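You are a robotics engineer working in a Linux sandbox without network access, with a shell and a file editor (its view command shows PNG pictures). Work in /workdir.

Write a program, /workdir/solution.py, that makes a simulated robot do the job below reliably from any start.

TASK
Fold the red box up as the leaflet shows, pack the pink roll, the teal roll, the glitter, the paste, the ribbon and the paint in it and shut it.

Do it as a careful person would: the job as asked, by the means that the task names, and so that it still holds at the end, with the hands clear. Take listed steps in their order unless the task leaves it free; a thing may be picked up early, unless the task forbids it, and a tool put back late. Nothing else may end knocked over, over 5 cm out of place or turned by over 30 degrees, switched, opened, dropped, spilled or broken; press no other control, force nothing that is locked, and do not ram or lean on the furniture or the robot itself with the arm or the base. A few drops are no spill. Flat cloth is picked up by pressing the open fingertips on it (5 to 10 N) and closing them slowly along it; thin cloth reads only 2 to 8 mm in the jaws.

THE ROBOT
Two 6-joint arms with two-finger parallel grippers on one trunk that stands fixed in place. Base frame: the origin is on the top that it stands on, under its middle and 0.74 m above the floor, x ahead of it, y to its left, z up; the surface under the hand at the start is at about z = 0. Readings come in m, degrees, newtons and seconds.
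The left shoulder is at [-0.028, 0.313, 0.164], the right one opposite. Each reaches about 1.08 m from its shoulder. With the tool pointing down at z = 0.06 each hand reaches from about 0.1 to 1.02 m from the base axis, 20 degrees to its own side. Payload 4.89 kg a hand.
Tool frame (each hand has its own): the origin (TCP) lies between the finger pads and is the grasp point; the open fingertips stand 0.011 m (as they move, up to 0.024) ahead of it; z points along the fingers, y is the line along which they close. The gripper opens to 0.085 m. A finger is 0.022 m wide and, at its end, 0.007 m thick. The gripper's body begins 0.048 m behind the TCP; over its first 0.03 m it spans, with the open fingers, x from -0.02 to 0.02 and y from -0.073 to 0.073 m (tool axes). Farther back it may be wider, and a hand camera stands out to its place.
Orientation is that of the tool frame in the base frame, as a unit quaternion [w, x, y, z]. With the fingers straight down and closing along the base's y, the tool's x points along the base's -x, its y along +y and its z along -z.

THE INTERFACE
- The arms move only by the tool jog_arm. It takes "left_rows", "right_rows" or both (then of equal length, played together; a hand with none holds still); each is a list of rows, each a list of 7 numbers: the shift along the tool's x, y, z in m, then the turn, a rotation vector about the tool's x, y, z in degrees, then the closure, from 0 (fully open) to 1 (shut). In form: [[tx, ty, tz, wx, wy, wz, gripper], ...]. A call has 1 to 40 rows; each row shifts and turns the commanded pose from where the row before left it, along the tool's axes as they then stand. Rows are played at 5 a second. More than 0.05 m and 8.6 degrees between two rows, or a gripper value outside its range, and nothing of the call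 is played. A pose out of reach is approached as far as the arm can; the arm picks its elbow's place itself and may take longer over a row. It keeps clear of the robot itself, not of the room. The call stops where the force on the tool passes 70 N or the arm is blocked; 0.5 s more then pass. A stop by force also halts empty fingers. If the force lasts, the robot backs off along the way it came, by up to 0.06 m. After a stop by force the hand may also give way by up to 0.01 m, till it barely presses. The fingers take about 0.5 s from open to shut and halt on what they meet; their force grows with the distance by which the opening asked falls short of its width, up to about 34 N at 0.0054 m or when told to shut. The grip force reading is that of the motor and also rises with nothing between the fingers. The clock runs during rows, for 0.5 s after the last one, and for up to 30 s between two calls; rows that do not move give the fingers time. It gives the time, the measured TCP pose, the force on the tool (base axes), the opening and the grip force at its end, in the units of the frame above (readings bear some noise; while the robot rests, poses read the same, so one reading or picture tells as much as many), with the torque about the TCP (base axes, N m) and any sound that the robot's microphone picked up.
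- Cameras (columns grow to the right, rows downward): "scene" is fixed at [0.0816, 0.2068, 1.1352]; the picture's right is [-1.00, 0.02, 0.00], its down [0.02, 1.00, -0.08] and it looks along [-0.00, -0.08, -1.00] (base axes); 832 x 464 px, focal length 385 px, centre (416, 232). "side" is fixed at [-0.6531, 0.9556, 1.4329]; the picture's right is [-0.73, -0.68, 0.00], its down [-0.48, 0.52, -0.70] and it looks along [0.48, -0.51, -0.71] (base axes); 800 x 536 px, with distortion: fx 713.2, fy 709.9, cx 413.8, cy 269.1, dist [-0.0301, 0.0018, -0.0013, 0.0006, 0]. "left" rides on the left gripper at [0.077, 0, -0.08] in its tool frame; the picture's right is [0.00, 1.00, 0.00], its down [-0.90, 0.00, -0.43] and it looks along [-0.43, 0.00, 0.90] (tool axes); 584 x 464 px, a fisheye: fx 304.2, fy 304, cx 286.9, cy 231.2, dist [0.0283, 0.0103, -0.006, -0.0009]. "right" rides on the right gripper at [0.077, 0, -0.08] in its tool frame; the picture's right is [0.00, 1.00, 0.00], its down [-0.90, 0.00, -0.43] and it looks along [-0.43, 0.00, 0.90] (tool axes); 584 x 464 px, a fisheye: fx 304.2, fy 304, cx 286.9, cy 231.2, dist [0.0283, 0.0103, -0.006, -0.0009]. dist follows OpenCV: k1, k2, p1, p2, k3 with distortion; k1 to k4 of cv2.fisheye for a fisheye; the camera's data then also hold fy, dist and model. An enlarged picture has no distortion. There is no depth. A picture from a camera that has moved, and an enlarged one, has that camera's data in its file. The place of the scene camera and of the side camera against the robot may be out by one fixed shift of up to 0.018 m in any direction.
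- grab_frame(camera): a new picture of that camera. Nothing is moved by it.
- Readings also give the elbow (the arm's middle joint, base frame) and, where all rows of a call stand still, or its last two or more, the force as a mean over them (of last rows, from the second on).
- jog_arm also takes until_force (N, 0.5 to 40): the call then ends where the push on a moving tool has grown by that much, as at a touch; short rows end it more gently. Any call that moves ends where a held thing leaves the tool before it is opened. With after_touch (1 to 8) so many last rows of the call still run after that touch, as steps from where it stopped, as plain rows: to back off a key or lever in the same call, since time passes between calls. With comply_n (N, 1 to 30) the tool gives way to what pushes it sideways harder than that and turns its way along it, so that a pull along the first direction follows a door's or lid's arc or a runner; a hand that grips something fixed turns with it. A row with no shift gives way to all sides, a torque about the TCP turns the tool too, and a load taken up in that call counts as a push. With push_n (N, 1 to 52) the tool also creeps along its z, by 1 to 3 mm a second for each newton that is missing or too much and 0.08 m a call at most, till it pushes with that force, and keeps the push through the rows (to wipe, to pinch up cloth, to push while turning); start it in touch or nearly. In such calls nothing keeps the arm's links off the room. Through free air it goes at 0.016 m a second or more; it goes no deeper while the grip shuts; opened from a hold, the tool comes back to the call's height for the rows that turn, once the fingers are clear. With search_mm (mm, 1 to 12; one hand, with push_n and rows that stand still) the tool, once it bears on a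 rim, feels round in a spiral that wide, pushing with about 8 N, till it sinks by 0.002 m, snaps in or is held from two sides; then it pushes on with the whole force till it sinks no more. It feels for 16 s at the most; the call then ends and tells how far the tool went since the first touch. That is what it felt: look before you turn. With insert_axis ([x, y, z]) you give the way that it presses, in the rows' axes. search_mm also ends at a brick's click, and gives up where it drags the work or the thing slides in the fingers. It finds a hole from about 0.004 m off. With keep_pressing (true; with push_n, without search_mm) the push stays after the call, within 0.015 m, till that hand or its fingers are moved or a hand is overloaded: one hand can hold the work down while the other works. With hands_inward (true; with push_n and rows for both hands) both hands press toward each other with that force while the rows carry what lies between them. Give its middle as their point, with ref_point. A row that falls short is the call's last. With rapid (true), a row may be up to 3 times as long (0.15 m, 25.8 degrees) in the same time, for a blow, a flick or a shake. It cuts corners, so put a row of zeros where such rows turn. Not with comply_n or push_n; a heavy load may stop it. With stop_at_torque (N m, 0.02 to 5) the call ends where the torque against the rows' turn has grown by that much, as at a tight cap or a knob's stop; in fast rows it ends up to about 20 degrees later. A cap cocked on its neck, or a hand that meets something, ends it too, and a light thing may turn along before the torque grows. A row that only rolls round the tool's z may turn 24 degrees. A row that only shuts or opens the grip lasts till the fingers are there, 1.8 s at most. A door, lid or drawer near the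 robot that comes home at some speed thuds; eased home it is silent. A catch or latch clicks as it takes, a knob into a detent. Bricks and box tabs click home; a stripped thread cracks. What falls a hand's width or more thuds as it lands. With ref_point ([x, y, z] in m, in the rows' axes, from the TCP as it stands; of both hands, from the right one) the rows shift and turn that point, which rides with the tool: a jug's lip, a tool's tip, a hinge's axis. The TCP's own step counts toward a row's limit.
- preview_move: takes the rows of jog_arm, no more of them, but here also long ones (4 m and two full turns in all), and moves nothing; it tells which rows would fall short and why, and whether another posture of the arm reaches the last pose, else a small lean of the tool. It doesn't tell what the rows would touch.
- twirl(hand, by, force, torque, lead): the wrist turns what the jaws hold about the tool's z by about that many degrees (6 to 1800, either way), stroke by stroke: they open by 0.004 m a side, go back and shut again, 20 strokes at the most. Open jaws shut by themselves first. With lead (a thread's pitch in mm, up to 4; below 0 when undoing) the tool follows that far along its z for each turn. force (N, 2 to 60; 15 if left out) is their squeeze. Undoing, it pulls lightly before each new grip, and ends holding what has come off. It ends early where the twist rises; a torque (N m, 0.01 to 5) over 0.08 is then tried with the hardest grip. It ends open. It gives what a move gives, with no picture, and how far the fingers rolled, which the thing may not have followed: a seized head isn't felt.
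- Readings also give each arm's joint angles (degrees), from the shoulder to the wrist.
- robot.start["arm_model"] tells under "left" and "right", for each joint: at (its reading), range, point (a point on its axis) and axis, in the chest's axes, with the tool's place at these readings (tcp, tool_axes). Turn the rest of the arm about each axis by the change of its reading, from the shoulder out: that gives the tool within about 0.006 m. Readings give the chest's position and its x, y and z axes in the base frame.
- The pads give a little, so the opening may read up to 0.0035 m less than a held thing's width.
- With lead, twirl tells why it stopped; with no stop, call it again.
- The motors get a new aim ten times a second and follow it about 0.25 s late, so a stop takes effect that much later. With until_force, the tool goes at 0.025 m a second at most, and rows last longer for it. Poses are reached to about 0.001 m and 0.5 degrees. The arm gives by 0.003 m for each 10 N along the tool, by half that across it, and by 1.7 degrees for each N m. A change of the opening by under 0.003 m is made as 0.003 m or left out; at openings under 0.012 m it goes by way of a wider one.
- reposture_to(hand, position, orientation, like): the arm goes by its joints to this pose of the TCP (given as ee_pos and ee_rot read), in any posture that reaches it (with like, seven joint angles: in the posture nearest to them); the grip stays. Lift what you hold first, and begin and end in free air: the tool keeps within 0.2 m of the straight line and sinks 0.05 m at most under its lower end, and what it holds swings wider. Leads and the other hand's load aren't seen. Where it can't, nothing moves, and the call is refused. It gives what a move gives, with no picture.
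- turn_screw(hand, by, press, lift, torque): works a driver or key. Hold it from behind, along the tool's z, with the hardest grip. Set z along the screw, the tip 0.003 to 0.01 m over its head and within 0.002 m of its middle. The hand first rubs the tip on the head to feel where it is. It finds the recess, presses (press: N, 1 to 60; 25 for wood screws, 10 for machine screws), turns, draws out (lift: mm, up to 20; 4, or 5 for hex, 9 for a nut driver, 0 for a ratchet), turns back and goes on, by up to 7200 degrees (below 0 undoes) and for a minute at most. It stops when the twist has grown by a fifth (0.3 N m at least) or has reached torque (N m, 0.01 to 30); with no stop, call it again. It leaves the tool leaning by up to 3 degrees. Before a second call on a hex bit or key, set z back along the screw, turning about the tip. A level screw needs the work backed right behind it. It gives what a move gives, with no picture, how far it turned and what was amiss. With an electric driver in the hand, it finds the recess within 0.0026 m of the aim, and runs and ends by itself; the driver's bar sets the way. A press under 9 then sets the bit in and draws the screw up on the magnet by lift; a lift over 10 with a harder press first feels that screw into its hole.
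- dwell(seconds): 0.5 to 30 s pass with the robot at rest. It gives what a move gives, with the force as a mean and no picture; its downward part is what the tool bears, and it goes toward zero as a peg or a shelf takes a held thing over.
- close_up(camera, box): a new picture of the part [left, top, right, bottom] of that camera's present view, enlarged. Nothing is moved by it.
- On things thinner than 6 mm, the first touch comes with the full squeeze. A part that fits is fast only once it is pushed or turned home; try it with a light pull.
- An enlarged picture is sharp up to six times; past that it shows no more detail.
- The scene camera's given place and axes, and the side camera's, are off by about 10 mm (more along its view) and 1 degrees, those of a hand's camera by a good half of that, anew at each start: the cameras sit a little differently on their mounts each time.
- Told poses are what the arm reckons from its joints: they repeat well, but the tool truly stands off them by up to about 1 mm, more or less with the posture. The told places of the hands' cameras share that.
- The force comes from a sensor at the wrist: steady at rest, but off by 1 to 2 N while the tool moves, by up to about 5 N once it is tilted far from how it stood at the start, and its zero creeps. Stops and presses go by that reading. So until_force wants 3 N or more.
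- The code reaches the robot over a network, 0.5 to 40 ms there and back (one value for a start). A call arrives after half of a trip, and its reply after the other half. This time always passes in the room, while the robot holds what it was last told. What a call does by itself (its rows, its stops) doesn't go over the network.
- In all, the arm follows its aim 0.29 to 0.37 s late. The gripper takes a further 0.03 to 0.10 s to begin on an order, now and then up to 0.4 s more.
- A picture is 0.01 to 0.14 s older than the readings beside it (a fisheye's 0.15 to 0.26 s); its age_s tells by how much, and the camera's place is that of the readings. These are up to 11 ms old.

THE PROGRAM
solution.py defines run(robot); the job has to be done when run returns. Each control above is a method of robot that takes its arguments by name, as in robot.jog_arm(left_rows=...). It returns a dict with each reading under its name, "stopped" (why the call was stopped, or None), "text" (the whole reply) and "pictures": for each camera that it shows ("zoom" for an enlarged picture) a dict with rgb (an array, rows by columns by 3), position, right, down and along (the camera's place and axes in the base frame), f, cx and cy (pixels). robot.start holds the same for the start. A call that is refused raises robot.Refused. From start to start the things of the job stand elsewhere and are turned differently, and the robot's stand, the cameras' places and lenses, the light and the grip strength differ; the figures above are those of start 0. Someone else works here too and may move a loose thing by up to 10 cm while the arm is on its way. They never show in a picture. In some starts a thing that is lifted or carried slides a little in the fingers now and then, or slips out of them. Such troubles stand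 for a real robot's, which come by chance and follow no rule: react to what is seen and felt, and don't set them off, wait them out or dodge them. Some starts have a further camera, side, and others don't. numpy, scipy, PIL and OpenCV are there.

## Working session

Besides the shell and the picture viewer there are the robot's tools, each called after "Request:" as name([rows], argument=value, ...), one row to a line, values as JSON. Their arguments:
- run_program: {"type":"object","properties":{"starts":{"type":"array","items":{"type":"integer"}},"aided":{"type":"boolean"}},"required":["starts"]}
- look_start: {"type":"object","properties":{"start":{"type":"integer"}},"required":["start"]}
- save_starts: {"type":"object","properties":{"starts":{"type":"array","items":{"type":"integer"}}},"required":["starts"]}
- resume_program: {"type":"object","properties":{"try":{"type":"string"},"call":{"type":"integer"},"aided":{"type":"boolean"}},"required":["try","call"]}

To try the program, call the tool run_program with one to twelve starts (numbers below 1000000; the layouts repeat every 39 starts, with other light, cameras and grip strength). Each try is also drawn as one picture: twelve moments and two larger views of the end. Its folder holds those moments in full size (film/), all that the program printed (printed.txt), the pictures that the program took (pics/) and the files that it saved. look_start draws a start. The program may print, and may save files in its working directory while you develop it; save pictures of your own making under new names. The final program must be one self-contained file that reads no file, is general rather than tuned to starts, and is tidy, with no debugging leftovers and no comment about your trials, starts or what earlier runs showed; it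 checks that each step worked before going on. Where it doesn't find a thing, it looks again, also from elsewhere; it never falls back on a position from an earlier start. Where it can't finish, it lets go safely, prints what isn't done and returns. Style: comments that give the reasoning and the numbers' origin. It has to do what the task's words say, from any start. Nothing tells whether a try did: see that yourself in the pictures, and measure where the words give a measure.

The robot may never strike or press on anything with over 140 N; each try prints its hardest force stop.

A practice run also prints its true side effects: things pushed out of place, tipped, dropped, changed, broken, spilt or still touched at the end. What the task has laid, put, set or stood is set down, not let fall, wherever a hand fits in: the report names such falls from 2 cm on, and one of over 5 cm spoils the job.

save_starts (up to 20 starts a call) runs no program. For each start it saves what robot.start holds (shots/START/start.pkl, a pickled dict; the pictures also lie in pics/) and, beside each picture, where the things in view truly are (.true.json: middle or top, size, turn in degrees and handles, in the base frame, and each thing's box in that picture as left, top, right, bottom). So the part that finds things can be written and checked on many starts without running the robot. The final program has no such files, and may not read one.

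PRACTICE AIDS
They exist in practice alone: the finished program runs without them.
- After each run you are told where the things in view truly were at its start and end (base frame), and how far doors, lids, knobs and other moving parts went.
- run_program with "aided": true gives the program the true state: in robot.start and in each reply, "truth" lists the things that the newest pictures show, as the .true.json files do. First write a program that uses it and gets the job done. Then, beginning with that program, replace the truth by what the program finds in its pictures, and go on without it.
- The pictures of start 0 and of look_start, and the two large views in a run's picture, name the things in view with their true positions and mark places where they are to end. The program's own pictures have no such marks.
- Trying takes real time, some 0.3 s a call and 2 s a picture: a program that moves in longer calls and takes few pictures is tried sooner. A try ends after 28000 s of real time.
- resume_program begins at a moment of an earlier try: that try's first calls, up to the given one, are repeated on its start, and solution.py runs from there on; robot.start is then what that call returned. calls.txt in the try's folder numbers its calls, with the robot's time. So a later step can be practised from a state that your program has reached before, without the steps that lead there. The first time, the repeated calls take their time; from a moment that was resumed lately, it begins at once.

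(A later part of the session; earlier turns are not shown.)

Request:
run_program(starts=[58,59,60,61,62,63,64,65,66,67,68,69], aided=true)

```text
start 58: the program ran to its end; ended at 530 s after 249 calls; force stops 0; side effects: none; picture: runs/063_start58/film.png
truly, at the start (base frame, m): red box middle [0.16, 0.093, 0.002], turned -92.0 degrees; roll middle [0.077, -0.13, 0.017], turned -96.0 degrees; red box inside top [0.161, 0.093, 0.003], turned -92.0 degrees; roll middle [0.069, -0.206, 0.017], turned -96.0 degrees; glitter middle [0.149, -0.139, 0.018], turned -96.0 degrees; paste middle [0.14, -0.214, 0.018], turned -96.0 degrees; ribbon middle [0.22, -0.147, 0.017], turned -96.0 degrees; paint middle [0.212, -0.222, 0.017], turned -96.0 degrees; crimper leaflet middle [0.634, -0.15, 0.633], turned -90.0 degrees; red box right lid wing middle [0.348, -0.015, 0.002], turned to 0.0 degrees (shut 90.0, open 0.0); red box lid middle [0.349, 0.087, 0.002], turned to 0.0 degrees (shut 90.0, open 0.0); red box lid flap middle [0.436, 0.084, 0.002], turned to 0.0 degrees (shut 90.0, open 0.0); red box right back ear middle [0.253, -0.022, 0.002], turned to 0.0 degrees (shut 90.0, open 0.0); red box back wall middle [0.257, 0.09, 0.002], turned to -0.0 degrees (shut 90.0, open 0.0); board of kit goods middle [0.144, -0.176, 0.004], turned -96.0 degrees; doll leaflet middle [0.634, 0.3, 0.633], turned -90.0 degrees
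truly, at the end (base frame, m): red box middle [0.263, 0.065, 0.002], turned -98.0 degrees; roll middle [0.272, 0.121, 0.012], turned -149.0 degrees; red box inside top [0.265, 0.065, 0.003], turned -98.0 degrees; roll middle [0.257, 0.008, 0.012], turned -59.0 degrees; glitter middle [0.231, 0.098, 0.013], turned -90.0 degrees; paste middle [0.225, 0.041, 0.013], turned -90.0 degrees; ribbon middle [0.31, 0.092, 0.012], turned -89.0 degrees; red box right lid wing middle [0.257, -0.017, 0.03], turned to 88.0 degrees (shut 90.0, open 0.0); red box right side middle [0.251, -0.02, 0.027], turned to 89.7 degrees (shut 90.0, open 0.0); red box right back ear middle [0.323, -0.001, 0.027], turned to 89.6 degrees (shut 90.0, open 0.0); red box wall top middle [0.195, 0.075, 0.053], turned to 86.8 degrees (shut 90.0, open 0.0); red box lid middle [0.27, 0.064, 0.05], turned to 94.8 degrees (shut 90.0, open 0.0); red box right front ear middle [0.188, 0.018, 0.027], turned to 89.6 degrees (shut 90.0, open 0.0); red box back wall middle [0.335, 0.056, 0.027], turned to 87.7 degrees (shut 90.0, open 0.0); red box inner wall middle [0.199, 0.074, 0.028], turned to 92.6 degrees (shut 90.0, open 0.0); red box left front ear middle [0.203, 0.131, 0.027], turned to 89.6 degrees (shut 90.0, open 0.0)
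truly, parts that move: red box right lid wing turns from 90 (shut) to 0 (open) degrees: 0 at the start, 0 to 152.3 on the way, 88 at the end; red box lid turns from 90 (shut) to 0 (open) degrees: 0 at the start, -0.7 to 94.8 on the way, 94.8 at the end; red box lid flap turns from 90 (shut) to 0 (open) degrees: 0 at the start, -27 to 99.4 on the way, 84.7 at the end; red box right back ear turns from 90 (shut) to 0 (open) degrees: 0 at the start, -7.8 to 154.7 on the way, 89.6 at the end; red box back wall turns from 90 (shut) to 0 (open) degrees: -0 at the start, -0 to 87.7 on the way, 87.7 at the end; red box right side turns from 90 (shut) to 0 (open) degrees: -0 at the start, -0 to 138.4 on the way, 89.7 at the end; red box left back ear turns from 90 (shut) to 0 (open) degrees: 0 at the start, -0.4 to 151.8 on the way, 85.7 at the end; red box left lid wing turns from 90 (shut) to 0 (open) degrees: 0 at the start, -0.3 to 151.3 on the way, 87.6 at the end
The box is folded, packed and shut.

start 59: the program ran to its end; ended at 537 s after 249 calls; force stops 0; side effects: none; picture: runs/063_start59/film.png
truly, at the start (base frame, m): red box middle [0.184, 0.062, 0.002], turned -95.0 degrees; roll middle [0.076, -0.135, 0.017], turned -90.0 degrees; red box inside top [0.185, 0.062, 0.003], turned -95.0 degrees; roll middle [0.075, -0.211, 0.017], turned -90.0 degrees; glitter middle [0.148, -0.135, 0.018], turned -90.0 degrees; paste middle [0.147, -0.211, 0.018], turned -90.0 degrees; ribbon middle [0.22, -0.135, 0.017], turned -90.0 degrees; paint middle [0.219, -0.211, 0.017], turned -90.0 degrees; red box right lid wing middle [0.367, -0.054, 0.002], turned to 0.0 degrees (shut 90.0, open 0.0); red box lid middle [0.372, 0.047,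 0.002], turned to 0.0 degrees (shut 90.0, open 0.0); red box lid flap middle [0.459, 0.04, 0.002], turned to 0.0 degrees (shut 90.0, open 0.0); red box right back ear middle [0.271, -0.057, 0.002], turned to 0.0 degrees (shut 90.0, open 0.0); red box back wall middle [0.281, 0.054, 0.002], turned to -0.0 degrees (shut 90.0, open 0.0); red box left lid wing middle [0.383, 0.148, 0.002], turned to 0.0 degrees (shut 90.0, open 0.0); crimper leaflet middle [0.634, -0.15, 0.633], turned -90.0 degrees; red box right side middle [0.175, -0.05, 0.002], turned to -0.0 degrees (shut 90.0, open 0.0)
truly, at the end (base frame, m): red box middle [0.263, 0.061, 0.002], turned -98.0 degrees; roll middle [0.273, 0.116, 0.012], turned 149.0 degrees; red box inside top [0.264, 0.061, 0.003], turned -98.0 degrees; roll middle [0.257, 0.003, 0.012], turned -53.0 degrees; glitter middle [0.231, 0.094, 0.013], turned -83.0 degrees; paste middle [0.225, 0.038, 0.013], turned -83.0 degrees; ribbon middle [0.309, 0.089, 0.012], turned -85.0 degrees; paint middle [0.303, 0.028, 0.012], turned -97.0 degrees; red box right lid wing middle [0.256, -0.021, 0.03], turned to 88.0 degrees (shut 90.0, open 0.0); red box right side middle [0.251, -0.024, 0.027], turned to 89.8 degrees (shut 90.0, open 0.0); red box right back ear middle [0.322, -0.005, 0.027], turned to 89.5 degrees (shut 90.0, open 0.0); red box wall top middle [0.195, 0.071, 0.053], turned to 81.6 degrees (shut 90.0, open 0.0); red box lid middle [0.27, 0.06, 0.049], turned to 95.1 degrees (shut 90.0, open 0.0); red box right front ear middle [0.187, 0.014, 0.027], turned to 89.6 degrees (shut 90.0, open 0.0); red box back wall middle [0.335, 0.051, 0.027], turned to 87.7 degrees (shut 90.0, open 0.0); red box inner wall middle [0.198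, 0.07, 0.028], turned to 98.7 degrees (shut 90.0, open 0.0)
truly, parts that move: red box right lid wing turns from 90 (shut) to 0 (open) degrees: 0 at the start, 0 to 152.1 on the way, 88 at the end; red box lid turns from 90 (shut) to 0 (open) degrees: 0 at the start, -0.4 to 95.1 on the way, 95.1 at the end; red box lid flap turns from 90 (shut) to 0 (open) degrees: 0 at the start, -25.9 to 99.6 on the way, 83.2 at the end; red box right back ear turns from 90 (shut) to 0 (open) degrees: 0 at the start, -12.8 to 153.9 on the way, 89.5 at the end; red box back wall turns from 90 (shut) to 0 (open) degrees: -0 at the start, -0 to 87.7 on the way, 87.7 at the end; red box left lid wing turns from 90 (shut) to 0 (open) degrees: 0 at the start, 0 to 151.5 on the way, 87.7 at the end; red box right side turns from 90 (shut) to 0 (open) degrees: -0 at the start, -0 to 140.8 on the way, 89.8 at the end; red box left back ear turns from 90 (shut) to 0 (open) degrees: 0 at the start, -0.5 to 153.9 on the way, 87.2 at the end
The box is folded, packed and shut.

start 60: the program ran to its end; ended at 536 s after 245 calls; force stops 0; side effects: none; picture: runs/063_start60/film.png
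truly, at the start (base frame, m): red box middle [0.15, 0.065, 0.002], turned -89.0 degrees; roll middle [0.064, -0.14, 0.017], turned -96.0 degrees; red box inside top [0.152, 0.065, 0.003], turned -89.0 degrees; roll middle [0.057, -0.216, 0.017], turned -96.0 degrees; glitter middle [0.136, -0.147, 0.018], turned -96.0 degrees; paste middle [0.129, -0.223, 0.018], turned -96.0 degrees; ribbon middle [0.208, -0.154, 0.017], turned -96.0 degrees; paint middle [0.201, -0.23, 0.017], turned -96.0 degrees; red box right lid wing middle [0.344, -0.034, 0.002], turned to 0.0 degrees (shut 90.0, open 0.0); red box lid flap middle [0.427, 0.069, 0.002], turned to 0.0 degrees (shut 90.0, open 0.0); red box lid middle [0.339, 0.068, 0.002], turned to 0.0 degrees (shut 90.0, open 0.0); red box right back ear middle [0.248, -0.046, 0.002], turned to 0.0 degrees (shut 90.0, open 0.0); red box back wall middle [0.247, 0.066, 0.002], turned to -0.0 degrees (shut 90.0, open 0.0); red box left lid wing middle [0.341, 0.169, 0.002], turned to 0.0 degrees (shut 90.0, open 0.0); red box right side middle [0.152, -0.047, 0.002], turned to -0.0 degrees (shut 90.0, open 0.0); red box left back ear middle [0.245, 0.178, 0.002], turned to 0.0 degrees (shut 90.0, open 0.0)
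truly, at the end (base frame, m): red box middle [0.262, 0.061, 0.002], turned -98.0 degrees; roll middle [0.271, 0.117, 0.012], turned -118.0 degrees; red box inside top [0.264, 0.061, 0.003], turned -98.0 degrees; roll middle [0.256, 0.006, 0.012], turned -58.0 degrees; glitter middle [0.229, 0.097, 0.013], turned -91.0 degrees; paste middle [0.224, 0.04, 0.013], turned -89.0 degrees; ribbon middle [0.309, 0.091, 0.012], turned -88.0 degrees; paint middle [0.303, 0.03, 0.012], turned -98.0 degrees; red box right lid wing middle [0.255, -0.021, 0.031], turned to 87.9 degrees (shut 90.0, open 0.0); red box right side middle [0.25, -0.025, 0.027], turned to 89.6 degrees (shut 90.0, open 0.0); red box right back ear middle [0.322, -0.006, 0.027], turned to 89.7 degrees (shut 90.0, open 0.0); red box wall top middle [0.194, 0.071, 0.053], turned to 80.4 degrees (shut 90.0, open 0.0); red box lid middle [0.269, 0.06, 0.05], turned to 94.1 degrees (shut 90.0, open 0.0); red box right front ear middle [0.186, 0.014, 0.027], turned to 89.6 degrees (shut 90.0, open 0.0); red box back wall middle [0.334, 0.051, 0.027], turned to 87.6 degrees (shut 90.0, open 0.0); red box inner wall middle [0.198, 0.07, 0.029], turned to 100.0 degrees (shut 90.0, open 0.0)
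truly, parts that move: red box right lid wing turns from 90 (shut) to 0 (open) degrees: 0 at the start, 0 to 152.2 on the way, 87.9 at the end; red box lid flap turns from 90 (shut) to 0 (open) degrees: 0 at the start, -27.1 to 99.1 on the way, 84.2 at the end; red box lid turns from 90 (shut) to 0 (open) degrees: 0 at the start, -1.3 to 94.2 on the way, 94.1 at the end; red box right back ear turns from 90 (shut) to 0 (open) degrees: 0 at the start, -12.7 to 154.1 on the way, 89.7 at the end; red box back wall turns from 90 (shut) to 0 (open) degrees: -0 at the start, -0 to 87.6 on the way, 87.6 at the end; red box left lid wing turns from 90 (shut) to 0 (open) degrees: 0 at the start, -0.3 to 151.7 on the way, 87.8 at the end; red box right side turns from 90 (shut) to 0 (open) degrees: -0 at the start, -0 to 140.7 on the way, 89.6 at the end; red box left back ear turns from 90 (shut) to 0 (open) degrees: 0 at the start, -0.5 to 153.9 on the way, 87.4 at the end
The box is folded, packed and shut.

start 61: the program ran to its end; ended at 525 s after 249 calls; force stops 0; side effects: none; picture: runs/063_start61/film.png
truly, at the start (base frame, m): red box middle [0.173, 0.077, 0.002], turned -96.0 degrees; roll middle [0.083, -0.123, 0.017], turned -102.0 degrees; red box inside top [0.174, 0.077, 0.003], turned -96.0 degrees; roll middle [0.068, -0.197, 0.017], turned -102.0 degrees; glitter middle [0.153, -0.137, 0.018], turned -102.0 degrees; paste middle [0.138, -0.211, 0.018], turned -102.0 degrees; ribbon middle [0.224, -0.151, 0.017], turned -102.0 degrees; paint middle [0.209, -0.226, 0.017], turned -102.0 degrees; crimper leaflet middle [0.634, -0.15, 0.633], turned -90.0 degrees; red box right lid wing middle [0.354, -0.043, 0.002],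 turned to 0.0 degrees (shut 90.0, open 0.0); red box lid middle [0.361, 0.058, 0.002], turned to 0.0 degrees (shut 90.0, open 0.0); red box lid flap middle [0.448, 0.049, 0.002], turned to 0.0 degrees (shut 90.0, open 0.0); red box right back ear middle [0.258, -0.044, 0.002], turned to 0.0 degrees (shut 90.0, open 0.0); red box back wall middle [0.269, 0.067, 0.002], turned to -0.0 degrees (shut 90.0, open 0.0); board of kit goods middle [0.146, -0.174, 0.004], turned -102.0 degrees; red box left lid wing middle [0.374, 0.158, 0.002], turned to 0.0 degrees (shut 90.0, open 0.0)
truly, at the end (base frame, m): red box middle [0.262, 0.062, 0.002], turned -98.0 degrees; roll middle [0.27, 0.118, 0.012], turned -155.0 degrees; red box inside top [0.263, 0.062, 0.003], turned -98.0 degrees; roll middle [0.255, 0.006, 0.012], turned -50.0 degrees; glitter middle [0.231, 0.096, 0.013], turned -95.0 degrees; paste middle [0.224, 0.039, 0.013], turned -95.0 degrees; ribbon middle [0.307, 0.091, 0.012], turned -89.0 degrees; paint middle [0.301, 0.03, 0.012], turned -98.0 degrees; red box right lid wing middle [0.254, -0.021, 0.031], turned to 87.9 degrees (shut 90.0, open 0.0); red box right side middle [0.249, -0.024, 0.027], turned to 89.6 degrees (shut 90.0, open 0.0); red box right back ear middle [0.321, -0.005, 0.027], turned to 89.5 degrees (shut 90.0, open 0.0); red box wall top middle [0.194, 0.072, 0.053], turned to 86.7 degrees (shut 90.0, open 0.0); red box lid middle [0.269, 0.061, 0.05], turned to 94.1 degrees (shut 90.0, open 0.0); red box right front ear middle [0.186, 0.015, 0.027], turned to 89.6 degrees (shut 90.0, open 0.0); red box back wall middle [0.334, 0.052, 0.027], turned to 87.6 degrees (shut 90.0, open 0.0); red box lid flap middle [0.202, 0.071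, 0.027], turned to 85.1 degrees (shut 90.0, open 0.0)
truly, parts that move: red box right lid wing turns from 90 (shut) to 0 (open) degrees: 0 at the start, 0 to 151.9 on the way, 87.9 at the end; red box lid turns from 90 (shut) to 0 (open) degrees: 0 at the start, -0.9 to 94.2 on the way, 94.1 at the end; red box lid flap turns from 90 (shut) to 0 (open) degrees: 0 at the start, -26.4 to 98.8 on the way, 85.1 at the end; red box right back ear turns from 90 (shut) to 0 (open) degrees: 0 at the start, -10.8 to 153.9 on the way, 89.5 at the end; red box back wall turns from 90 (shut) to 0 (open) degrees: -0 at the start, -0 to 87.6 on the way, 87.6 at the end; red box left lid wing turns from 90 (shut) to 0 (open) degrees: 0 at the start, 0 to 151.5 on the way, 87.6 at the end; red box right side turns from 90 (shut) to 0 (open) degrees: -0 at the start, -0 to 139.8 on the way, 89.6 at the end; red box left back ear turns from 90 (shut) to 0 (open) degrees: 0 at the start, -0.4 to 153.4 on the way, 86.8 at the end
The box is folded, packed and shut.

start 62: the program ran to its end; ended at 518 s after 241 calls; force stops 0; side effects: none; picture: runs/063_start62/film.png
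truly, at the start (base frame, m): red box middle [0.173, 0.098, 0.002], turned -119.0 degrees; roll middle [0.045, -0.158, 0.017], turned -79.0 degrees; red box inside top [0.174, 0.097, 0.003], turned -119.0 degrees; roll middle [0.06, -0.232, 0.017], turned -79.0 degrees; glitter middle [0.115, -0.144, 0.018], turned -79.0 degrees; paste middle [0.13, -0.218, 0.018], turned -79.0 degrees; ribbon middle [0.186, -0.129, 0.017], turned -79.0 degrees; paint middle [0.201, -0.204, 0.017], turned -79.0 degrees; red box lid flap middle [0.415, -0.036, 0.002], turned to 0.0 degrees (shut 90.0, open 0.0); red box lid middle [0.339, 0.006, 0.002], turned to 0.0 degrees (shut 90.0, open 0.0); red box right lid wing middle [0.292, -0.084, 0.002], turned to 0.0 degrees (shut 90.0, open 0.0); red box left lid wing middle [0.39, 0.093, 0.002], turned to 0.0 degrees (shut 90.0, open 0.0); red box back wall middle [0.258, 0.051, 0.002], turned to -0.0 degrees (shut 90.0, open 0.0); red box right back ear middle [0.203, -0.047, 0.002], turned to 0.0 degrees (shut 90.0, open 0.0); red box left back ear middle [0.311, 0.149, 0.002], turned to 0.0 degrees (shut 90.0, open 0.0); red box right side middle [0.119, -0.001, 0.002], turned to -0.0 degrees (shut 90.0, open 0.0)
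truly, at the end (base frame, m): red box middle [0.261, 0.06, 0.002], turned -98.0 degrees; roll middle [0.27, 0.116, 0.012], turned -132.0 degrees; red box inside top [0.263, 0.06, 0.003], turned -98.0 degrees; roll middle [0.254, 0.004, 0.012], turned -56.0 degrees; glitter middle [0.231, 0.096, 0.013], turned -72.0 degrees; paste middle [0.224, 0.04, 0.013], turned -72.0 degrees; ribbon middle [0.309, 0.09, 0.012], turned -71.0 degrees; paint middle [0.303, 0.029, 0.012], turned -97.0 degrees; red box right lid wing middle [0.254, -0.022, 0.032], turned to 87.9 degrees (shut 90.0, open 0.0); red box right side middle [0.249, -0.025, 0.027], turned to 89.5 degrees (shut 90.0, open 0.0); red box right back ear middle [0.321, -0.007, 0.027], turned to 89.6 degrees (shut 90.0, open 0.0); red box wall top middle [0.193, 0.07, 0.053], turned to 82.1 degrees (shut 90.0, open 0.0); red box lid middle [0.268, 0.059, 0.051], turned to 93.5 degrees (shut 90.0, open 0.0); red box right front ear middle [0.185, 0.013, 0.027], turned to 89.6 degrees (shut 90.0, open 0.0); red box back wall middle [0.333, 0.05, 0.027], turned to 87.6 degrees (shut 90.0, open 0.0); red box lid flap middle [0.201, 0.069, 0.029], turned to 84.8 degrees (shut 90.0, open 0.0)
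truly, parts that move: red box lid flap turns from 90 (shut) to 0 (open) degrees: 0 at the start, -25.4 to 98.6 on the way, 84.8 at the end; red box lid turns from 90 (shut) to 0 (open) degrees: 0 at the start, -1.2 to 93.6 on the way, 93.5 at the end; red box right lid wing turns from 90 (shut) to 0 (open) degrees: 0 at the start, 0 to 150.7 on the way, 87.9 at the end; red box left lid wing turns from 90 (shut) to 0 (open) degrees: 0 at the start, 0 to 150.1 on the way, 86.7 at the end; red box back wall turns from 90 (shut) to 0 (open) degrees: -0 at the start, -0 to 87.6 on the way, 87.6 at the end; red box right back ear turns from 90 (shut) to 0 (open) degrees: 0 at the start, -15.7 to 152.9 on the way, 89.6 at the end; red box left back ear turns from 90 (shut) to 0 (open) degrees: 0 at the start, -0.4 to 155.9 on the way, 88.1 at the end; red box right side turns from 90 (shut) to 0 (open) degrees: -0 at the start, -0 to 141.9 on the way, 89.5 at the end
The box is folded, packed and shut.

start 63: the program ran to its end; ended at 531 s after 246 calls; force stops 0; side effects: none; picture: runs/063_start63/film.png
truly, at the start (base frame, m): red box middle [0.183, 0.091, 0.002], turned -92.0 degrees; roll middle [0.056, -0.129, 0.017], turned -95.0 degrees; red box inside top [0.185, 0.091, 0.003], turned -92.0 degrees; roll middle [0.05, -0.205, 0.017], turned -95.0 degrees; glitter middle [0.128, -0.135, 0.018], turned -95.0 degrees; paste middle [0.121, -0.211, 0.018], turned -95.0 degrees; ribbon middle [0.2, -0.142, 0.017], turned -95.0 degrees; paint middle [0.193, -0.218, 0.017], turned -95.0 degrees; crimper leaflet middle [0.634, -0.15, 0.633], turned -90.0 degrees; red box right lid wing middle [0.372, -0.017, 0.002], turned to 0.0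 degrees (shut 90.0, open 0.0); red box right back ear middle [0.276, -0.025, 0.002], turned to 0.0 degrees (shut 90.0, open 0.0); red box lid middle [0.373, 0.084, 0.002], turned to 0.0 degrees (shut 90.0, open 0.0); red box lid flap middle [0.46, 0.081, 0.002], turned to 0.0 degrees (shut 90.0, open 0.0); red box back wall middle [0.281, 0.087, 0.002], turned to -0.0 degrees (shut 90.0, open 0.0)
truly, at the end (base frame, m): red box middle [0.261, 0.066, 0.002], turned -99.0 degrees; roll middle [0.27, 0.121, 0.012], turned -133.0 degrees; red box inside top [0.263, 0.066, 0.003], turned -99.0 degrees; roll middle [0.253, 0.011, 0.012], turned -44.0 degrees; glitter middle [0.23, 0.098, 0.013], turned -89.0 degrees; paste middle [0.222, 0.042, 0.013], turned -89.0 degrees; ribbon middle [0.307, 0.094, 0.012], turned -89.0 degrees; paint middle [0.3, 0.033, 0.012], turned -98.0 degrees; red box right lid wing middle [0.253, -0.016, 0.031], turned to 88.3 degrees (shut 90.0, open 0.0); red box right side middle [0.248, -0.019, 0.027], turned to 89.6 degrees (shut 90.0, open 0.0); red box right back ear middle [0.32, -0.001, 0.027], turned to 89.5 degrees (shut 90.0, open 0.0); red box wall top middle [0.193, 0.077, 0.053], turned to 85.6 degrees (shut 90.0, open 0.0); red box lid middle [0.268, 0.065, 0.05], turned to 94.5 degrees (shut 90.0, open 0.0); red box right front ear middle [0.185, 0.02, 0.027], turned to 89.6 degrees (shut 90.0, open 0.0); red box back wall middle [0.333, 0.056, 0.027], turned to 87.6 degrees (shut 90.0, open 0.0); red box inner wall middle [0.197, 0.076, 0.028], turned to 93.6 degrees (shut 90.0, open 0.0)
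truly, parts that move: red box right lid wing turns from 90 (shut) to 0 (open) degrees: 0 at the start, 0 to 153.2 on the way, 88.3 at the end; red box right back ear turns from 90 (shut) to 0 (open) degrees: 0 at the start, -7.4 to 155.1 on the way, 89.5 at the end; red box lid turns from 90 (shut) to 0 (open) degrees: 0 at the start, -0.3 to 94.6 on the way, 94.5 at the end; red box lid flap turns from 90 (shut) to 0 (open) degrees: 0 at the start, -26.3 to 101.8 on the way, 85.2 at the end; red box back wall turns from 90 (shut) to 0 (open) degrees: -0 at the start, -0 to 87.6 on the way, 87.6 at the end; red box right side turns from 90 (shut) to 0 (open) degrees: -0 at the start, -0 to 138.2 on the way, 89.6 at the end; red box left back ear turns from 90 (shut) to 0 (open) degrees: 0 at the start, -3.8 to 149.2 on the way, 84.7 at the end; red box right front ear turns from 90 (shut) to 0 (open) degrees: -0 at the start, -0.7 to 139.6 on the way, 89.6 at the end
The box is folded, packed and shut.

start 64: the program ran to its end; ended at 515 s after 240 calls; force stops 0; side effects: none; picture: runs/063_start64/film.png
truly, at the start (base frame, m): red box middle [0.153, 0.064, 0.002], turned -84.0 degrees; roll middle [0.072, -0.151, 0.017], turned -87.0 degrees; red box inside top [0.154, 0.065, 0.003], turned -84.0 degrees; roll middle [0.077, -0.226, 0.017], turned -87.0 degrees; glitter middle [0.144, -0.146, 0.018], turned -87.0 degrees; paste middle [0.148, -0.222, 0.018], turned -87.0 degrees; ribbon middle [0.216, -0.142, 0.017], turned -87.0 degrees; paint middle [0.22, -0.218, 0.017], turned -87.0 degrees; crimper leaflet middle [0.634, -0.15, 0.633], turned -90.0 degrees; red box right lid wing middle [0.354, -0.017, 0.002], turned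 to 0.0 degrees (shut 90.0, open 0.0); red box lid middle [0.341, 0.084, 0.002], turned to 0.0 degrees (shut 90.0, open 0.0); red box lid flap middle [0.428, 0.093, 0.002], turned to 0.0 degrees (shut 90.0, open 0.0); red box right back ear middle [0.26, -0.037, 0.002], turned to 0.0 degrees (shut 90.0, open 0.0); red box back wall middle [0.249, 0.074, 0.002], turned to -0.0 degrees (shut 90.0, open 0.0); doll leaflet middle [0.634, 0.3, 0.633], turned -90.0 degrees; red box left lid wing middle [0.334, 0.185, 0.002], turned to 0.0 degrees (shut 90.0, open 0.0)
truly, at the end (base frame, m): red box middle [0.263, 0.059, 0.002], turned -98.0 degrees; roll middle [0.273, 0.115, 0.012], turned -125.0 degrees; red box inside top [0.264, 0.058, 0.003], turned -98.0 degrees; roll middle [0.256, 0.002, 0.012], turned -65.0 degrees; glitter middle [0.231, 0.093, 0.013], turned -80.0 degrees; paste middle [0.225, 0.037, 0.013], turned -80.0 degrees; ribbon middle [0.31, 0.087, 0.012], turned -80.0 degrees; paint middle [0.303, 0.027, 0.012], turned -98.0 degrees; red box right lid wing middle [0.255, -0.024, 0.031], turned to 87.9 degrees (shut 90.0, open 0.0); red box right side middle [0.25, -0.027, 0.027], turned to 89.5 degrees (shut 90.0, open 0.0); red box right back ear middle [0.322, -0.009, 0.027], turned to 89.6 degrees (shut 90.0, open 0.0); red box wall top middle [0.195, 0.069, 0.053], turned to 83.6 degrees (shut 90.0, open 0.0); red box lid middle [0.27, 0.058, 0.051], turned to 93.9 degrees (shut 90.0, open 0.0); red box right front ear middle [0.187, 0.012, 0.027], turned to 89.6 degrees (shut 90.0, open 0.0); red box back wall middle [0.335, 0.048, 0.027], turned to 87.6 degrees (shut 90.0, open 0.0); red box lid flap middle [0.203, 0.068, 0.028], turned to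 84.8 degrees (shut 90.0, open 0.0)
truly, parts that move: red box right lid wing turns from 90 (shut) to 0 (open) degrees: 0 at the start, 0 to 151.9 on the way, 87.9 at the end; red box lid turns from 90 (shut) to 0 (open) degrees: 0 at the start, -2.2 to 93.9 on the way, 93.9 at the end; red box lid flap turns from 90 (shut) to 0 (open) degrees: 0 at the start, -26.1 to 98.5 on the way, 84.8 at the end; red box right back ear turns from 90 (shut) to 0 (open) degrees: 0 at the start, -14.7 to 154.9 on the way, 89.6 at the end; red box back wall turns from 90 (shut) to 0 (open) degrees: -0 at the start, -0 to 87.6 on the way, 87.6 at the end; red box left lid wing turns from 90 (shut) to 0 (open) degrees: 0 at the start, 0 to 151.7 on the way, 87.8 at the end; red box right side turns from 90 (shut) to 0 (open) degrees: -0 at the start, -0 to 141.7 on the way, 89.5 at the end; red box left back ear turns from 90 (shut) to 0 (open) degrees: 0 at the start, -0.5 to 155.3 on the way, 88.1 at the end
The box is folded, packed and shut.

start 65: the program ran to its end; ended at 527 s after 249 calls; force stops 0; side effects: none; picture: runs/063_start65/film.png
truly, at the start (base frame, m): red box middle [0.183, 0.075, 0.002], turned -103.0 degrees; roll middle [0.079, -0.137, 0.017], turned -95.0 degrees; red box inside top [0.184, 0.075, 0.003], turned -103.0 degrees; roll middle [0.072, -0.212, 0.017], turned -95.0 degrees; glitter middle [0.15, -0.143, 0.018], turned -95.0 degrees; paste middle [0.143, -0.219, 0.018], turned -95.0 degrees; ribbon middle [0.222, -0.15, 0.017], turned -95.0 degrees; paint middle [0.215, -0.226, 0.017], turned -95.0 degrees; red box right lid wing middle [0.347, -0.067, 0.002], turned to 0.0 degrees (shut 90.0, open 0.0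); red box lid middle [0.367, 0.032, 0.002], turned to 0.0 degrees (shut 90.0, open 0.0); red box lid flap middle [0.452, 0.012, 0.002], turned to 0.0 degrees (shut 90.0, open 0.0); red box right back ear middle [0.252, -0.056, 0.002], turned to 0.0 degrees (shut 90.0, open 0.0); red box back wall middle [0.277, 0.053, 0.002], turned to -0.0 degrees (shut 90.0, open 0.0); red box left lid wing middle [0.393, 0.13, 0.002], turned to 0.0 degrees (shut 90.0, open 0.0); red box left back ear middle [0.302, 0.162, 0.002], turned to 0.0 degrees (shut 90.0, open 0.0); red box right side middle [0.157, -0.034, 0.002], turned to -0.0 degrees (shut 90.0, open 0.0)
truly, at the end (base frame, m): red box middle [0.262, 0.061, 0.002], turned -98.0 degrees; roll middle [0.271, 0.116, 0.012], turned -133.0 degrees; red box inside top [0.264, 0.061, 0.003], turned -98.0 degrees; roll middle [0.256, 0.005, 0.012], turned -59.0 degrees; glitter middle [0.23, 0.096, 0.013], turned -89.0 degrees; paste middle [0.225, 0.04, 0.013], turned -89.0 degrees; ribbon middle [0.309, 0.089, 0.012], turned -88.0 degrees; paint middle [0.302, 0.028, 0.012], turned -97.0 degrees; red box right lid wing middle [0.255, -0.022, 0.031], turned to 88.0 degrees (shut 90.0, open 0.0); red box right side middle [0.25, -0.025, 0.027], turned to 89.7 degrees (shut 90.0, open 0.0); red box right back ear middle [0.321, -0.006, 0.027], turned to 89.7 degrees (shut 90.0, open 0.0); red box wall top middle [0.194, 0.071, 0.053], turned to 82.3 degrees (shut 90.0, open 0.0); red box lid middle [0.269, 0.06, 0.05], turned to 94.5 degrees (shut 90.0, open 0.0); red box right front ear middle [0.186, 0.014, 0.027], turned to 89.6 degrees (shut 90.0, open 0.0); red box back wall middle [0.334, 0.051, 0.027], turned to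 87.7 degrees (shut 90.0, open 0.0); red box inner wall middle [0.197, 0.07, 0.028], turned to 98.1 degrees (shut 90.0, open 0.0)
truly, parts that move: red box right lid wing turns from 90 (shut) to 0 (open) degrees: 0 at the start, 0 to 152.4 on the way, 88 at the end; red box lid turns from 90 (shut) to 0 (open) degrees: 0 at the start, -1.6 to 94.6 on the way, 94.5 at the end; red box lid flap turns from 90 (shut) to 0 (open) degrees: 0 at the start, -27 to 99.6 on the way, 83.7 at the end; red box right back ear turns from 90 (shut) to 0 (open) degrees: 0 at the start, -9.6 to 154.5 on the way, 89.7 at the end; red box back wall turns from 90 (shut) to 0 (open) degrees: -0 at the start, -0 to 87.7 on the way, 87.7 at the end; red box left lid wing turns from 90 (shut) to 0 (open) degrees: 0 at the start, 0 to 151.4 on the way, 87.6 at the end; red box left back ear turns from 90 (shut) to 0 (open) degrees: 0 at the start, -2 to 152.7 on the way, 86.4 at the end; red box right side turns from 90 (shut) to 0 (open) degrees: -0 at the start, -0 to 139.3 on the way, 89.7 at the end
The box is folded, packed and shut.

start 66: the program ran to its end; ended at 609 s after 273 calls; force stops 1, the hardest at 70 N; side effects: none; picture: runs/063_start66/film.png
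truly, at the start (base frame, m): red box middle [0.158, 0.075, 0.002], turned -96.0 degrees; roll middle [0.055, -0.147, 0.017], turned -89.0 degrees; red box inside top [0.159, 0.075, 0.003], turned -96.0 degrees; roll middle [0.057, -0.223, 0.017], turned -89.0 degrees; glitter middle [0.127, -0.145, 0.018], turned -89.0 degrees; paste middle [0.129, -0.221, 0.018], turned -89.0 degrees; ribbon middle [0.199, -0.143, 0.017], turned -89.0 degrees; paint middle [0.201, -0.219, 0.017], turned -89.0 degrees; crimper leaflet middle [0.634, -0.15, 0.633], turned -90.0 degrees; red box right lid wing middle [0.338, -0.046, 0.002], turned to 0.0 degrees (shut 90.0, open 0.0); red box lid flap middle [0.433, 0.046, 0.002], turned to 0.0 degrees (shut 90.0, open 0.0); red box lid middle [0.346, 0.055, 0.002], turned to 0.0 degrees (shut 90.0, open 0.0); board of kit goods middle [0.128, -0.183, 0.004], turned -89.0 degrees; red box right back ear middle [0.242, -0.046, 0.002], turned to 0.0 degrees (shut 90.0, open 0.0); red box back wall middle [0.254, 0.065, 0.002], turned to -0.0 degrees (shut 90.0, open 0.0); red box left lid wing middle [0.36, 0.156, 0.002], turned to 0.0 degrees (shut 90.0, open 0.0)
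truly, at the end (base frame, m): red box middle [0.261, 0.062, 0.002], turned -98.0 degrees; roll middle [0.27, 0.117, 0.012], turned -126.0 degrees; red box inside top [0.262, 0.062, 0.003], turned -98.0 degrees; roll middle [0.255, 0.004, 0.012], turned -53.0 degrees; glitter middle [0.229, 0.097, 0.013], turned -82.0 degrees; paste middle [0.229, 0.039, 0.013], turned -82.0 degrees; ribbon middle [0.307, 0.09, 0.012], turned -88.0 degrees; paint middle [0.3, 0.03, 0.012], turned -98.0 degrees; red box right lid wing middle [0.254, -0.02, 0.031], turned to 88.1 degrees (shut 90.0, open 0.0); red box right side middle [0.249, -0.024, 0.027], turned to 89.6 degrees (shut 90.0, open 0.0); red box right back ear middle [0.321, -0.005, 0.027], turned to 89.6 degrees (shut 90.0, open 0.0); red box wall top middle [0.193, 0.071, 0.053], turned to 84.8 degrees (shut 90.0, open 0.0); red box lid middle [0.268, 0.061, 0.05], turned to 94.2 degrees (shut 90.0, open 0.0); red box right front ear middle [0.185, 0.015, 0.027], turned to 89.6 degrees (shut 90.0, open 0.0); red box back wall middle [0.333, 0.052, 0.027], turned to 87.6 degrees (shut 90.0, open 0.0); red box inner wall middle [0.197, 0.071, 0.028], turned to 94.3 degrees (shut 90.0, open 0.0)
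truly, parts that move: red box right lid wing turns from 90 (shut) to 0 (open) degrees: 0 at the start, 0 to 152.6 on the way, 88.1 at the end; red box lid flap turns from 90 (shut) to 0 (open) degrees: 0 at the start, -26.2 to 99.1 on the way, 85.5 at the end; red box lid turns from 90 (shut) to 0 (open) degrees: 0 at the start, -0.3 to 94.3 on the way, 94.2 at the end; red box right back ear turns from 90 (shut) to 0 (open) degrees: 0 at the start, -10 to 153.2 on the way, 89.6 at the end; red box back wall turns from 90 (shut) to 0 (open) degrees: -0 at the start, -0 to 87.6 on the way, 87.6 at the end; red box left lid wing turns from 90 (shut) to 0 (open) degrees: 0 at the start, -0.2 to 151.6 on the way, 87.8 at the end; red box right side turns from 90 (shut) to 0 (open) degrees: -0 at the start, -0 to 139.4 on the way, 89.6 at the end; red box left back ear turns from 90 (shut) to 0 (open) degrees: 0 at the start, -0.5 to 153.2 on the way, 87 at the end
trying again: an arm was stopped: stopped in row 29 (left hand): the force on the tool passed its limit at 70 N (the readings are from after the stop); the commanded pose is now the measured one
trying again: the front wall is not in the fingers
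The box is folded, packed and shut.

start 67: the program ran to its end; ended at 531 s after 245 calls; force stops 0; side effects: none; picture: runs/063_start67/film.png
truly, at the start (base frame, m): red box middle [0.17, 0.057, 0.002], turned -91.0 degrees; roll middle [0.052, -0.135, 0.017], turned -91.0 degrees; red box inside top [0.171, 0.057, 0.003], turned -91.0 degrees; roll middle [0.05, -0.211, 0.017], turned -91.0 degrees; glitter middle [0.124, -0.137, 0.018], turned -91.0 degrees; paste middle [0.122, -0.213, 0.018], turned -91.0 degrees; ribbon middle [0.196, -0.139, 0.017], turned -91.0 degrees; paint middle [0.194, -0.215, 0.017], turned -91.0 degrees; crimper leaflet middle [0.634, -0.15, 0.633], turned -90.0 degrees; red box right lid wing middle [0.36, -0.049, 0.002], turned to 0.0 degrees (shut 90.0, open 0.0); red box lid middle [0.359, 0.053, 0.002], turned to 0.0 degrees (shut 90.0, open 0.0); red box right back ear middle [0.264, -0.057, 0.002], turned to 0.0 degrees (shut 90.0, open 0.0); red box lid flap middle [0.446, 0.051, 0.002], turned to 0.0 degrees (shut 90.0, open 0.0); red box back wall middle [0.267, 0.055, 0.002], turned to -0.0 degrees (shut 90.0, open 0.0)
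truly, at the end (base frame, m): red box middle [0.263, 0.065, 0.002], turned -97.0 degrees; roll middle [0.273, 0.121, 0.012], turned -128.0 degrees; red box inside top [0.265, 0.065, 0.003], turned -97.0 degrees; roll middle [0.258, 0.006, 0.012], turned -38.0 degrees; glitter middle [0.23, 0.098, 0.013], turned -84.0 degrees; paste middle [0.224, 0.04, 0.013], turned -84.0 degrees; ribbon middle [0.309, 0.093, 0.012], turned -85.0 degrees; paint middle [0.302, 0.032, 0.012], turned -97.0 degrees; red box right lid wing middle [0.258, -0.018, 0.031], turned to 88.0 degrees (shut 90.0, open 0.0); red box right side middle [0.253, -0.021, 0.027], turned to 89.5 degrees (shut 90.0, open 0.0); red box right back ear middle [0.324, -0.001, 0.027], turned to 89.5 degrees (shut 90.0, open 0.0); red box wall top middle [0.195, 0.073, 0.053], turned to 86.1 degrees (shut 90.0, open 0.0); red box lid middle [0.271, 0.064, 0.051], turned to 93.9 degrees (shut 90.0, open 0.0); red box right front ear middle [0.189, 0.016, 0.027], turned to 89.6 degrees (shut 90.0, open 0.0); red box back wall middle [0.336, 0.056, 0.027], turned to 87.6 degrees (shut 90.0, open 0.0); red box lid flap middle [0.204, 0.072, 0.028], turned to 85.8 degrees (shut 90.0, open 0.0)
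truly, parts that move: red box right lid wing turns from 90 (shut) to 0 (open) degrees: 0 at the start, 0 to 152.6 on the way, 88 at the end; red box lid turns from 90 (shut) to 0 (open) degrees: 0 at the start, -0.2 to 93.9 on the way, 93.9 at the end; red box right back ear turns from 90 (shut) to 0 (open) degrees: 0 at the start, -8.6 to 150.9 on the way, 89.5 at the end; red box lid flap turns from 90 (shut) to 0 (open) degrees: 0 at the start, -27.1 to 99 on the way, 85.8 at the end; red box back wall turns from 90 (shut) to 0 (open) degrees: -0 at the start, -0 to 87.6 on the way, 87.6 at the end; red box right side turns from 90 (shut) to 0 (open) degrees: -0 at the start, -0 to 138.8 on the way, 89.5 at the end; red box left back ear turns from 90 (shut) to 0 (open) degrees: 0 at the start, -0.5 to 150.9 on the way, 85.6 at the end; red box left lid wing turns from 90 (shut) to 0 (open) degrees: 0 at the start, 0 to 152 on the way, 88 at the end
The box is folded, packed and shut.

start 68: the program ran to its end; ended at 528 s after 244 calls; force stops 0; side effects: none; picture: runs/063_start68/film.png
truly, at the start (base frame, m): red box middle [0.159, 0.064, 0.002], turned -81.0 degrees; roll middle [0.048, -0.142, 0.017], turned -90.0 degrees; red box inside top [0.161, 0.064, 0.003], turned -81.0 degrees; roll middle [0.048, -0.218, 0.017], turned -90.0 degrees; glitter middle [0.12, -0.142, 0.018], turned -90.0 degrees; paste middle [0.12, -0.218, 0.018], turned -90.0 degrees; ribbon middle [0.192, -0.142, 0.017], turned -90.0 degrees; paint middle [0.192, -0.218, 0.017], turned -90.0 degrees; red box right lid wing middle [0.365, -0.006, 0.002], turned to 0.0 degrees (shut 90.0, open 0.0); crimper leaflet middle [0.634, -0.15, 0.633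], turned -90.0 degrees; red box right back ear middle [0.273, -0.031, 0.002], turned to 0.0 degrees (shut 90.0, open 0.0); red box lid middle [0.346, 0.094, 0.002], turned to 0.0 degrees (shut 90.0, open 0.0); red box lid flap middle [0.433, 0.108, 0.002], turned to 0.0 degrees (shut 90.0, open 0.0); red box back wall middle [0.255, 0.079, 0.002], turned to -0.0 degrees (shut 90.0, open 0.0); red box right side middle [0.177, -0.047, 0.002], turned to -0.0 degrees (shut 90.0, open 0.0); red box left lid wing middle [0.333, 0.194, 0.002], turned to 0.0 degrees (shut 90.0, open 0.0)
truly, at the end (base frame, m): red box middle [0.263, 0.061, 0.002], turned -98.0 degrees; roll middle [0.274, 0.116, 0.012], turned -143.0 degrees; red box inside top [0.265, 0.061, 0.003], turned -98.0 degrees; roll middle [0.257, 0.005, 0.012], turned -37.0 degrees; glitter middle [0.232, 0.095, 0.013], turned -84.0 degrees; paste middle [0.226, 0.039, 0.013], turned -84.0 degrees; ribbon middle [0.312, 0.09, 0.012], turned -85.0 degrees; paint middle [0.302, 0.03, 0.012], turned -98.0 degrees; red box right lid wing middle [0.256, -0.022, 0.031], turned to 87.9 degrees (shut 90.0, open 0.0); red box right side middle [0.251, -0.025, 0.027], turned to 89.6 degrees (shut 90.0, open 0.0); red box right back ear middle [0.323, -0.006, 0.027], turned to 89.6 degrees (shut 90.0, open 0.0); red box wall top middle [0.195, 0.071, 0.053], turned to 83.8 degrees (shut 90.0, open 0.0); red box lid middle [0.27, 0.06, 0.05], turned to 94.2 degrees (shut 90.0, open 0.0); red box right front ear middle [0.187, 0.014, 0.027], turned to 89.6 degrees (shut 90.0, open 0.0); red box back wall middle [0.335, 0.051, 0.027], turned to 87.6 degrees (shut 90.0, open 0.0); red box inner wall middle [0.199, 0.07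, 0.028], turned to 96.1 degrees (shut 90.0, open 0.0)
truly, parts that move: red box right lid wing turns from 90 (shut) to 0 (open) degrees: 0 at the start, 0 to 152.2 on the way, 87.9 at the end; red box right back ear turns from 90 (shut) to 0 (open) degrees: 0 at the start, -13.9 to 152 on the way, 89.6 at the end; red box lid turns from 90 (shut) to 0 (open) degrees: 0 at the start, -0.1 to 94.2 on the way, 94.2 at the end; red box lid flap turns from 90 (shut) to 0 (open) degrees: 0 at the start, -26.6 to 99.1 on the way, 84.6 at the end; red box back wall turns from 90 (shut) to 0 (open) degrees: -0 at the start, -0 to 87.6 on the way, 87.6 at the end; red box right side turns from 90 (shut) to 0 (open) degrees: -0 at the start, -0 to 141.3 on the way, 89.6 at the end; red box left lid wing turns from 90 (shut) to 0 (open) degrees: 0 at the start, 0 to 151.6 on the way, 87.7 at the end; red box left back ear turns from 90 (shut) to 0 (open) degrees: 0 at the start, -0.5 to 155.1 on the way, 88.1 at the end
The box is folded, packed and shut.

start 69: the program ran to its end; ended at 521 s after 240 calls; force stops 0; side effects: none; picture: runs/063_start69/film.png
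truly, at the start (base frame, m): red box middle [0.185, 0.059, 0.002], turned -90.0 degrees; roll middle [0.069, -0.141, 0.017], turned -90.0 degrees; red box inside top [0.186, 0.059, 0.003], turned -90.0 degrees; roll middle [0.069, -0.217, 0.017], turned -90.0 degrees; glitter middle [0.141, -0.14, 0.018], turned -90.0 degrees; paste middle [0.141, -0.216, 0.018], turned -90.0 degrees; ribbon middle [0.213, -0.14, 0.017], turned -90.0 degrees; paint middle [0.213, -0.216, 0.017], turned -90.0 degrees; red box right lid wing middle [0.377, -0.042, 0.002], turned to 0.0 degrees (shut 90.0, open 0.0); red box lid middle [0.374, 0.059, 0.002], turned to 0.0 degrees (shut 90.0, open 0.0); red box right back ear middle [0.282, -0.053, 0.002], turned to 0.0 degrees (shut 90.0, open 0.0); red box lid flap middle [0.461, 0.059, 0.002], turned to 0.0 degrees (shut 90.0, open 0.0); red box back wall middle [0.282, 0.059, 0.002], turned to -0.0 degrees (shut 90.0, open 0.0); red box left lid wing middle [0.377, 0.161, 0.002], turned to 0.0 degrees (shut 90.0, open 0.0); red box right side middle [0.185, -0.053, 0.002], turned to -0.0 degrees (shut 90.0, open 0.0); red box left back ear middle [0.282, 0.171, 0.002], turned to 0.0 degrees (shut 90.0, open 0.0)
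truly, at the end (base frame, m): red box middle [0.262, 0.062, 0.002], turned -98.0 degrees; roll middle [0.271, 0.117, 0.012], turned -127.0 degrees; red box inside top [0.264, 0.062, 0.003], turned -98.0 degrees; roll middle [0.256, 0.008, 0.012], turned -53.0 degrees; glitter middle [0.232, 0.098, 0.013], turned -83.0 degrees; paste middle [0.225, 0.042, 0.013], turned -83.0 degrees; ribbon middle [0.31, 0.092, 0.012], turned -84.0 degrees; paint middle [0.304, 0.031, 0.012], turned -97.0 degrees; red box right lid wing middle [0.256, -0.02, 0.031], turned to 88.1 degrees (shut 90.0, open 0.0); red box right side middle [0.251, -0.024, 0.027], turned to 89.6 degrees (shut 90.0, open 0.0); red box right back ear middle [0.322, -0.005, 0.027], turned to 89.6 degrees (shut 90.0, open 0.0); red box wall top middle [0.195, 0.071, 0.053], turned to 83.7 degrees (shut 90.0, open 0.0); red box lid middle [0.269, 0.061, 0.05], turned to 94.2 degrees (shut 90.0, open 0.0); red box right front ear middle [0.187, 0.015, 0.027], turned to 89.6 degrees (shut 90.0, open 0.0); red box back wall middle [0.334, 0.052, 0.027], turned to 87.6 degrees (shut 90.0, open 0.0); red box inner wall middle [0.198, 0.071, 0.028], turned to 96.5 degrees (shut 90.0, open 0.0)
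truly, parts that move: red box right lid wing turns from 90 (shut) to 0 (open) degrees: 0 at the start, 0 to 152.7 on the way, 88.1 at the end; red box lid turns from 90 (shut) to 0 (open) degrees: 0 at the start, -1.3 to 94.2 on the way, 94.2 at the end; red box right back ear turns from 90 (shut) to 0 (open) degrees: 0 at the start, -12.1 to 152.6 on the way, 89.6 at the end; red box lid flap turns from 90 (shut) to 0 (open) degrees: 0 at the start, -27.4 to 99.2 on the way, 84.4 at the end; red box back wall turns from 90 (shut) to 0 (open) degrees: -0 at the start, -0 to 87.6 on the way, 87.6 at the end; red box left lid wing turns from 90 (shut) to 0 (open) degrees: 0 at the start, -0.2 to 151.2 on the way, 87.6 at the end; red box right side turns from 90 (shut) to 0 (open) degrees: -0 at the start, -0 to 140.5 on the way, 89.6 at the end; red box left back ear turns from 90 (shut) to 0 (open) degrees: 0 at the start, -0.3 to 154.4 on the way, 87.5 at the end
The box is folded, packed and shut.
```

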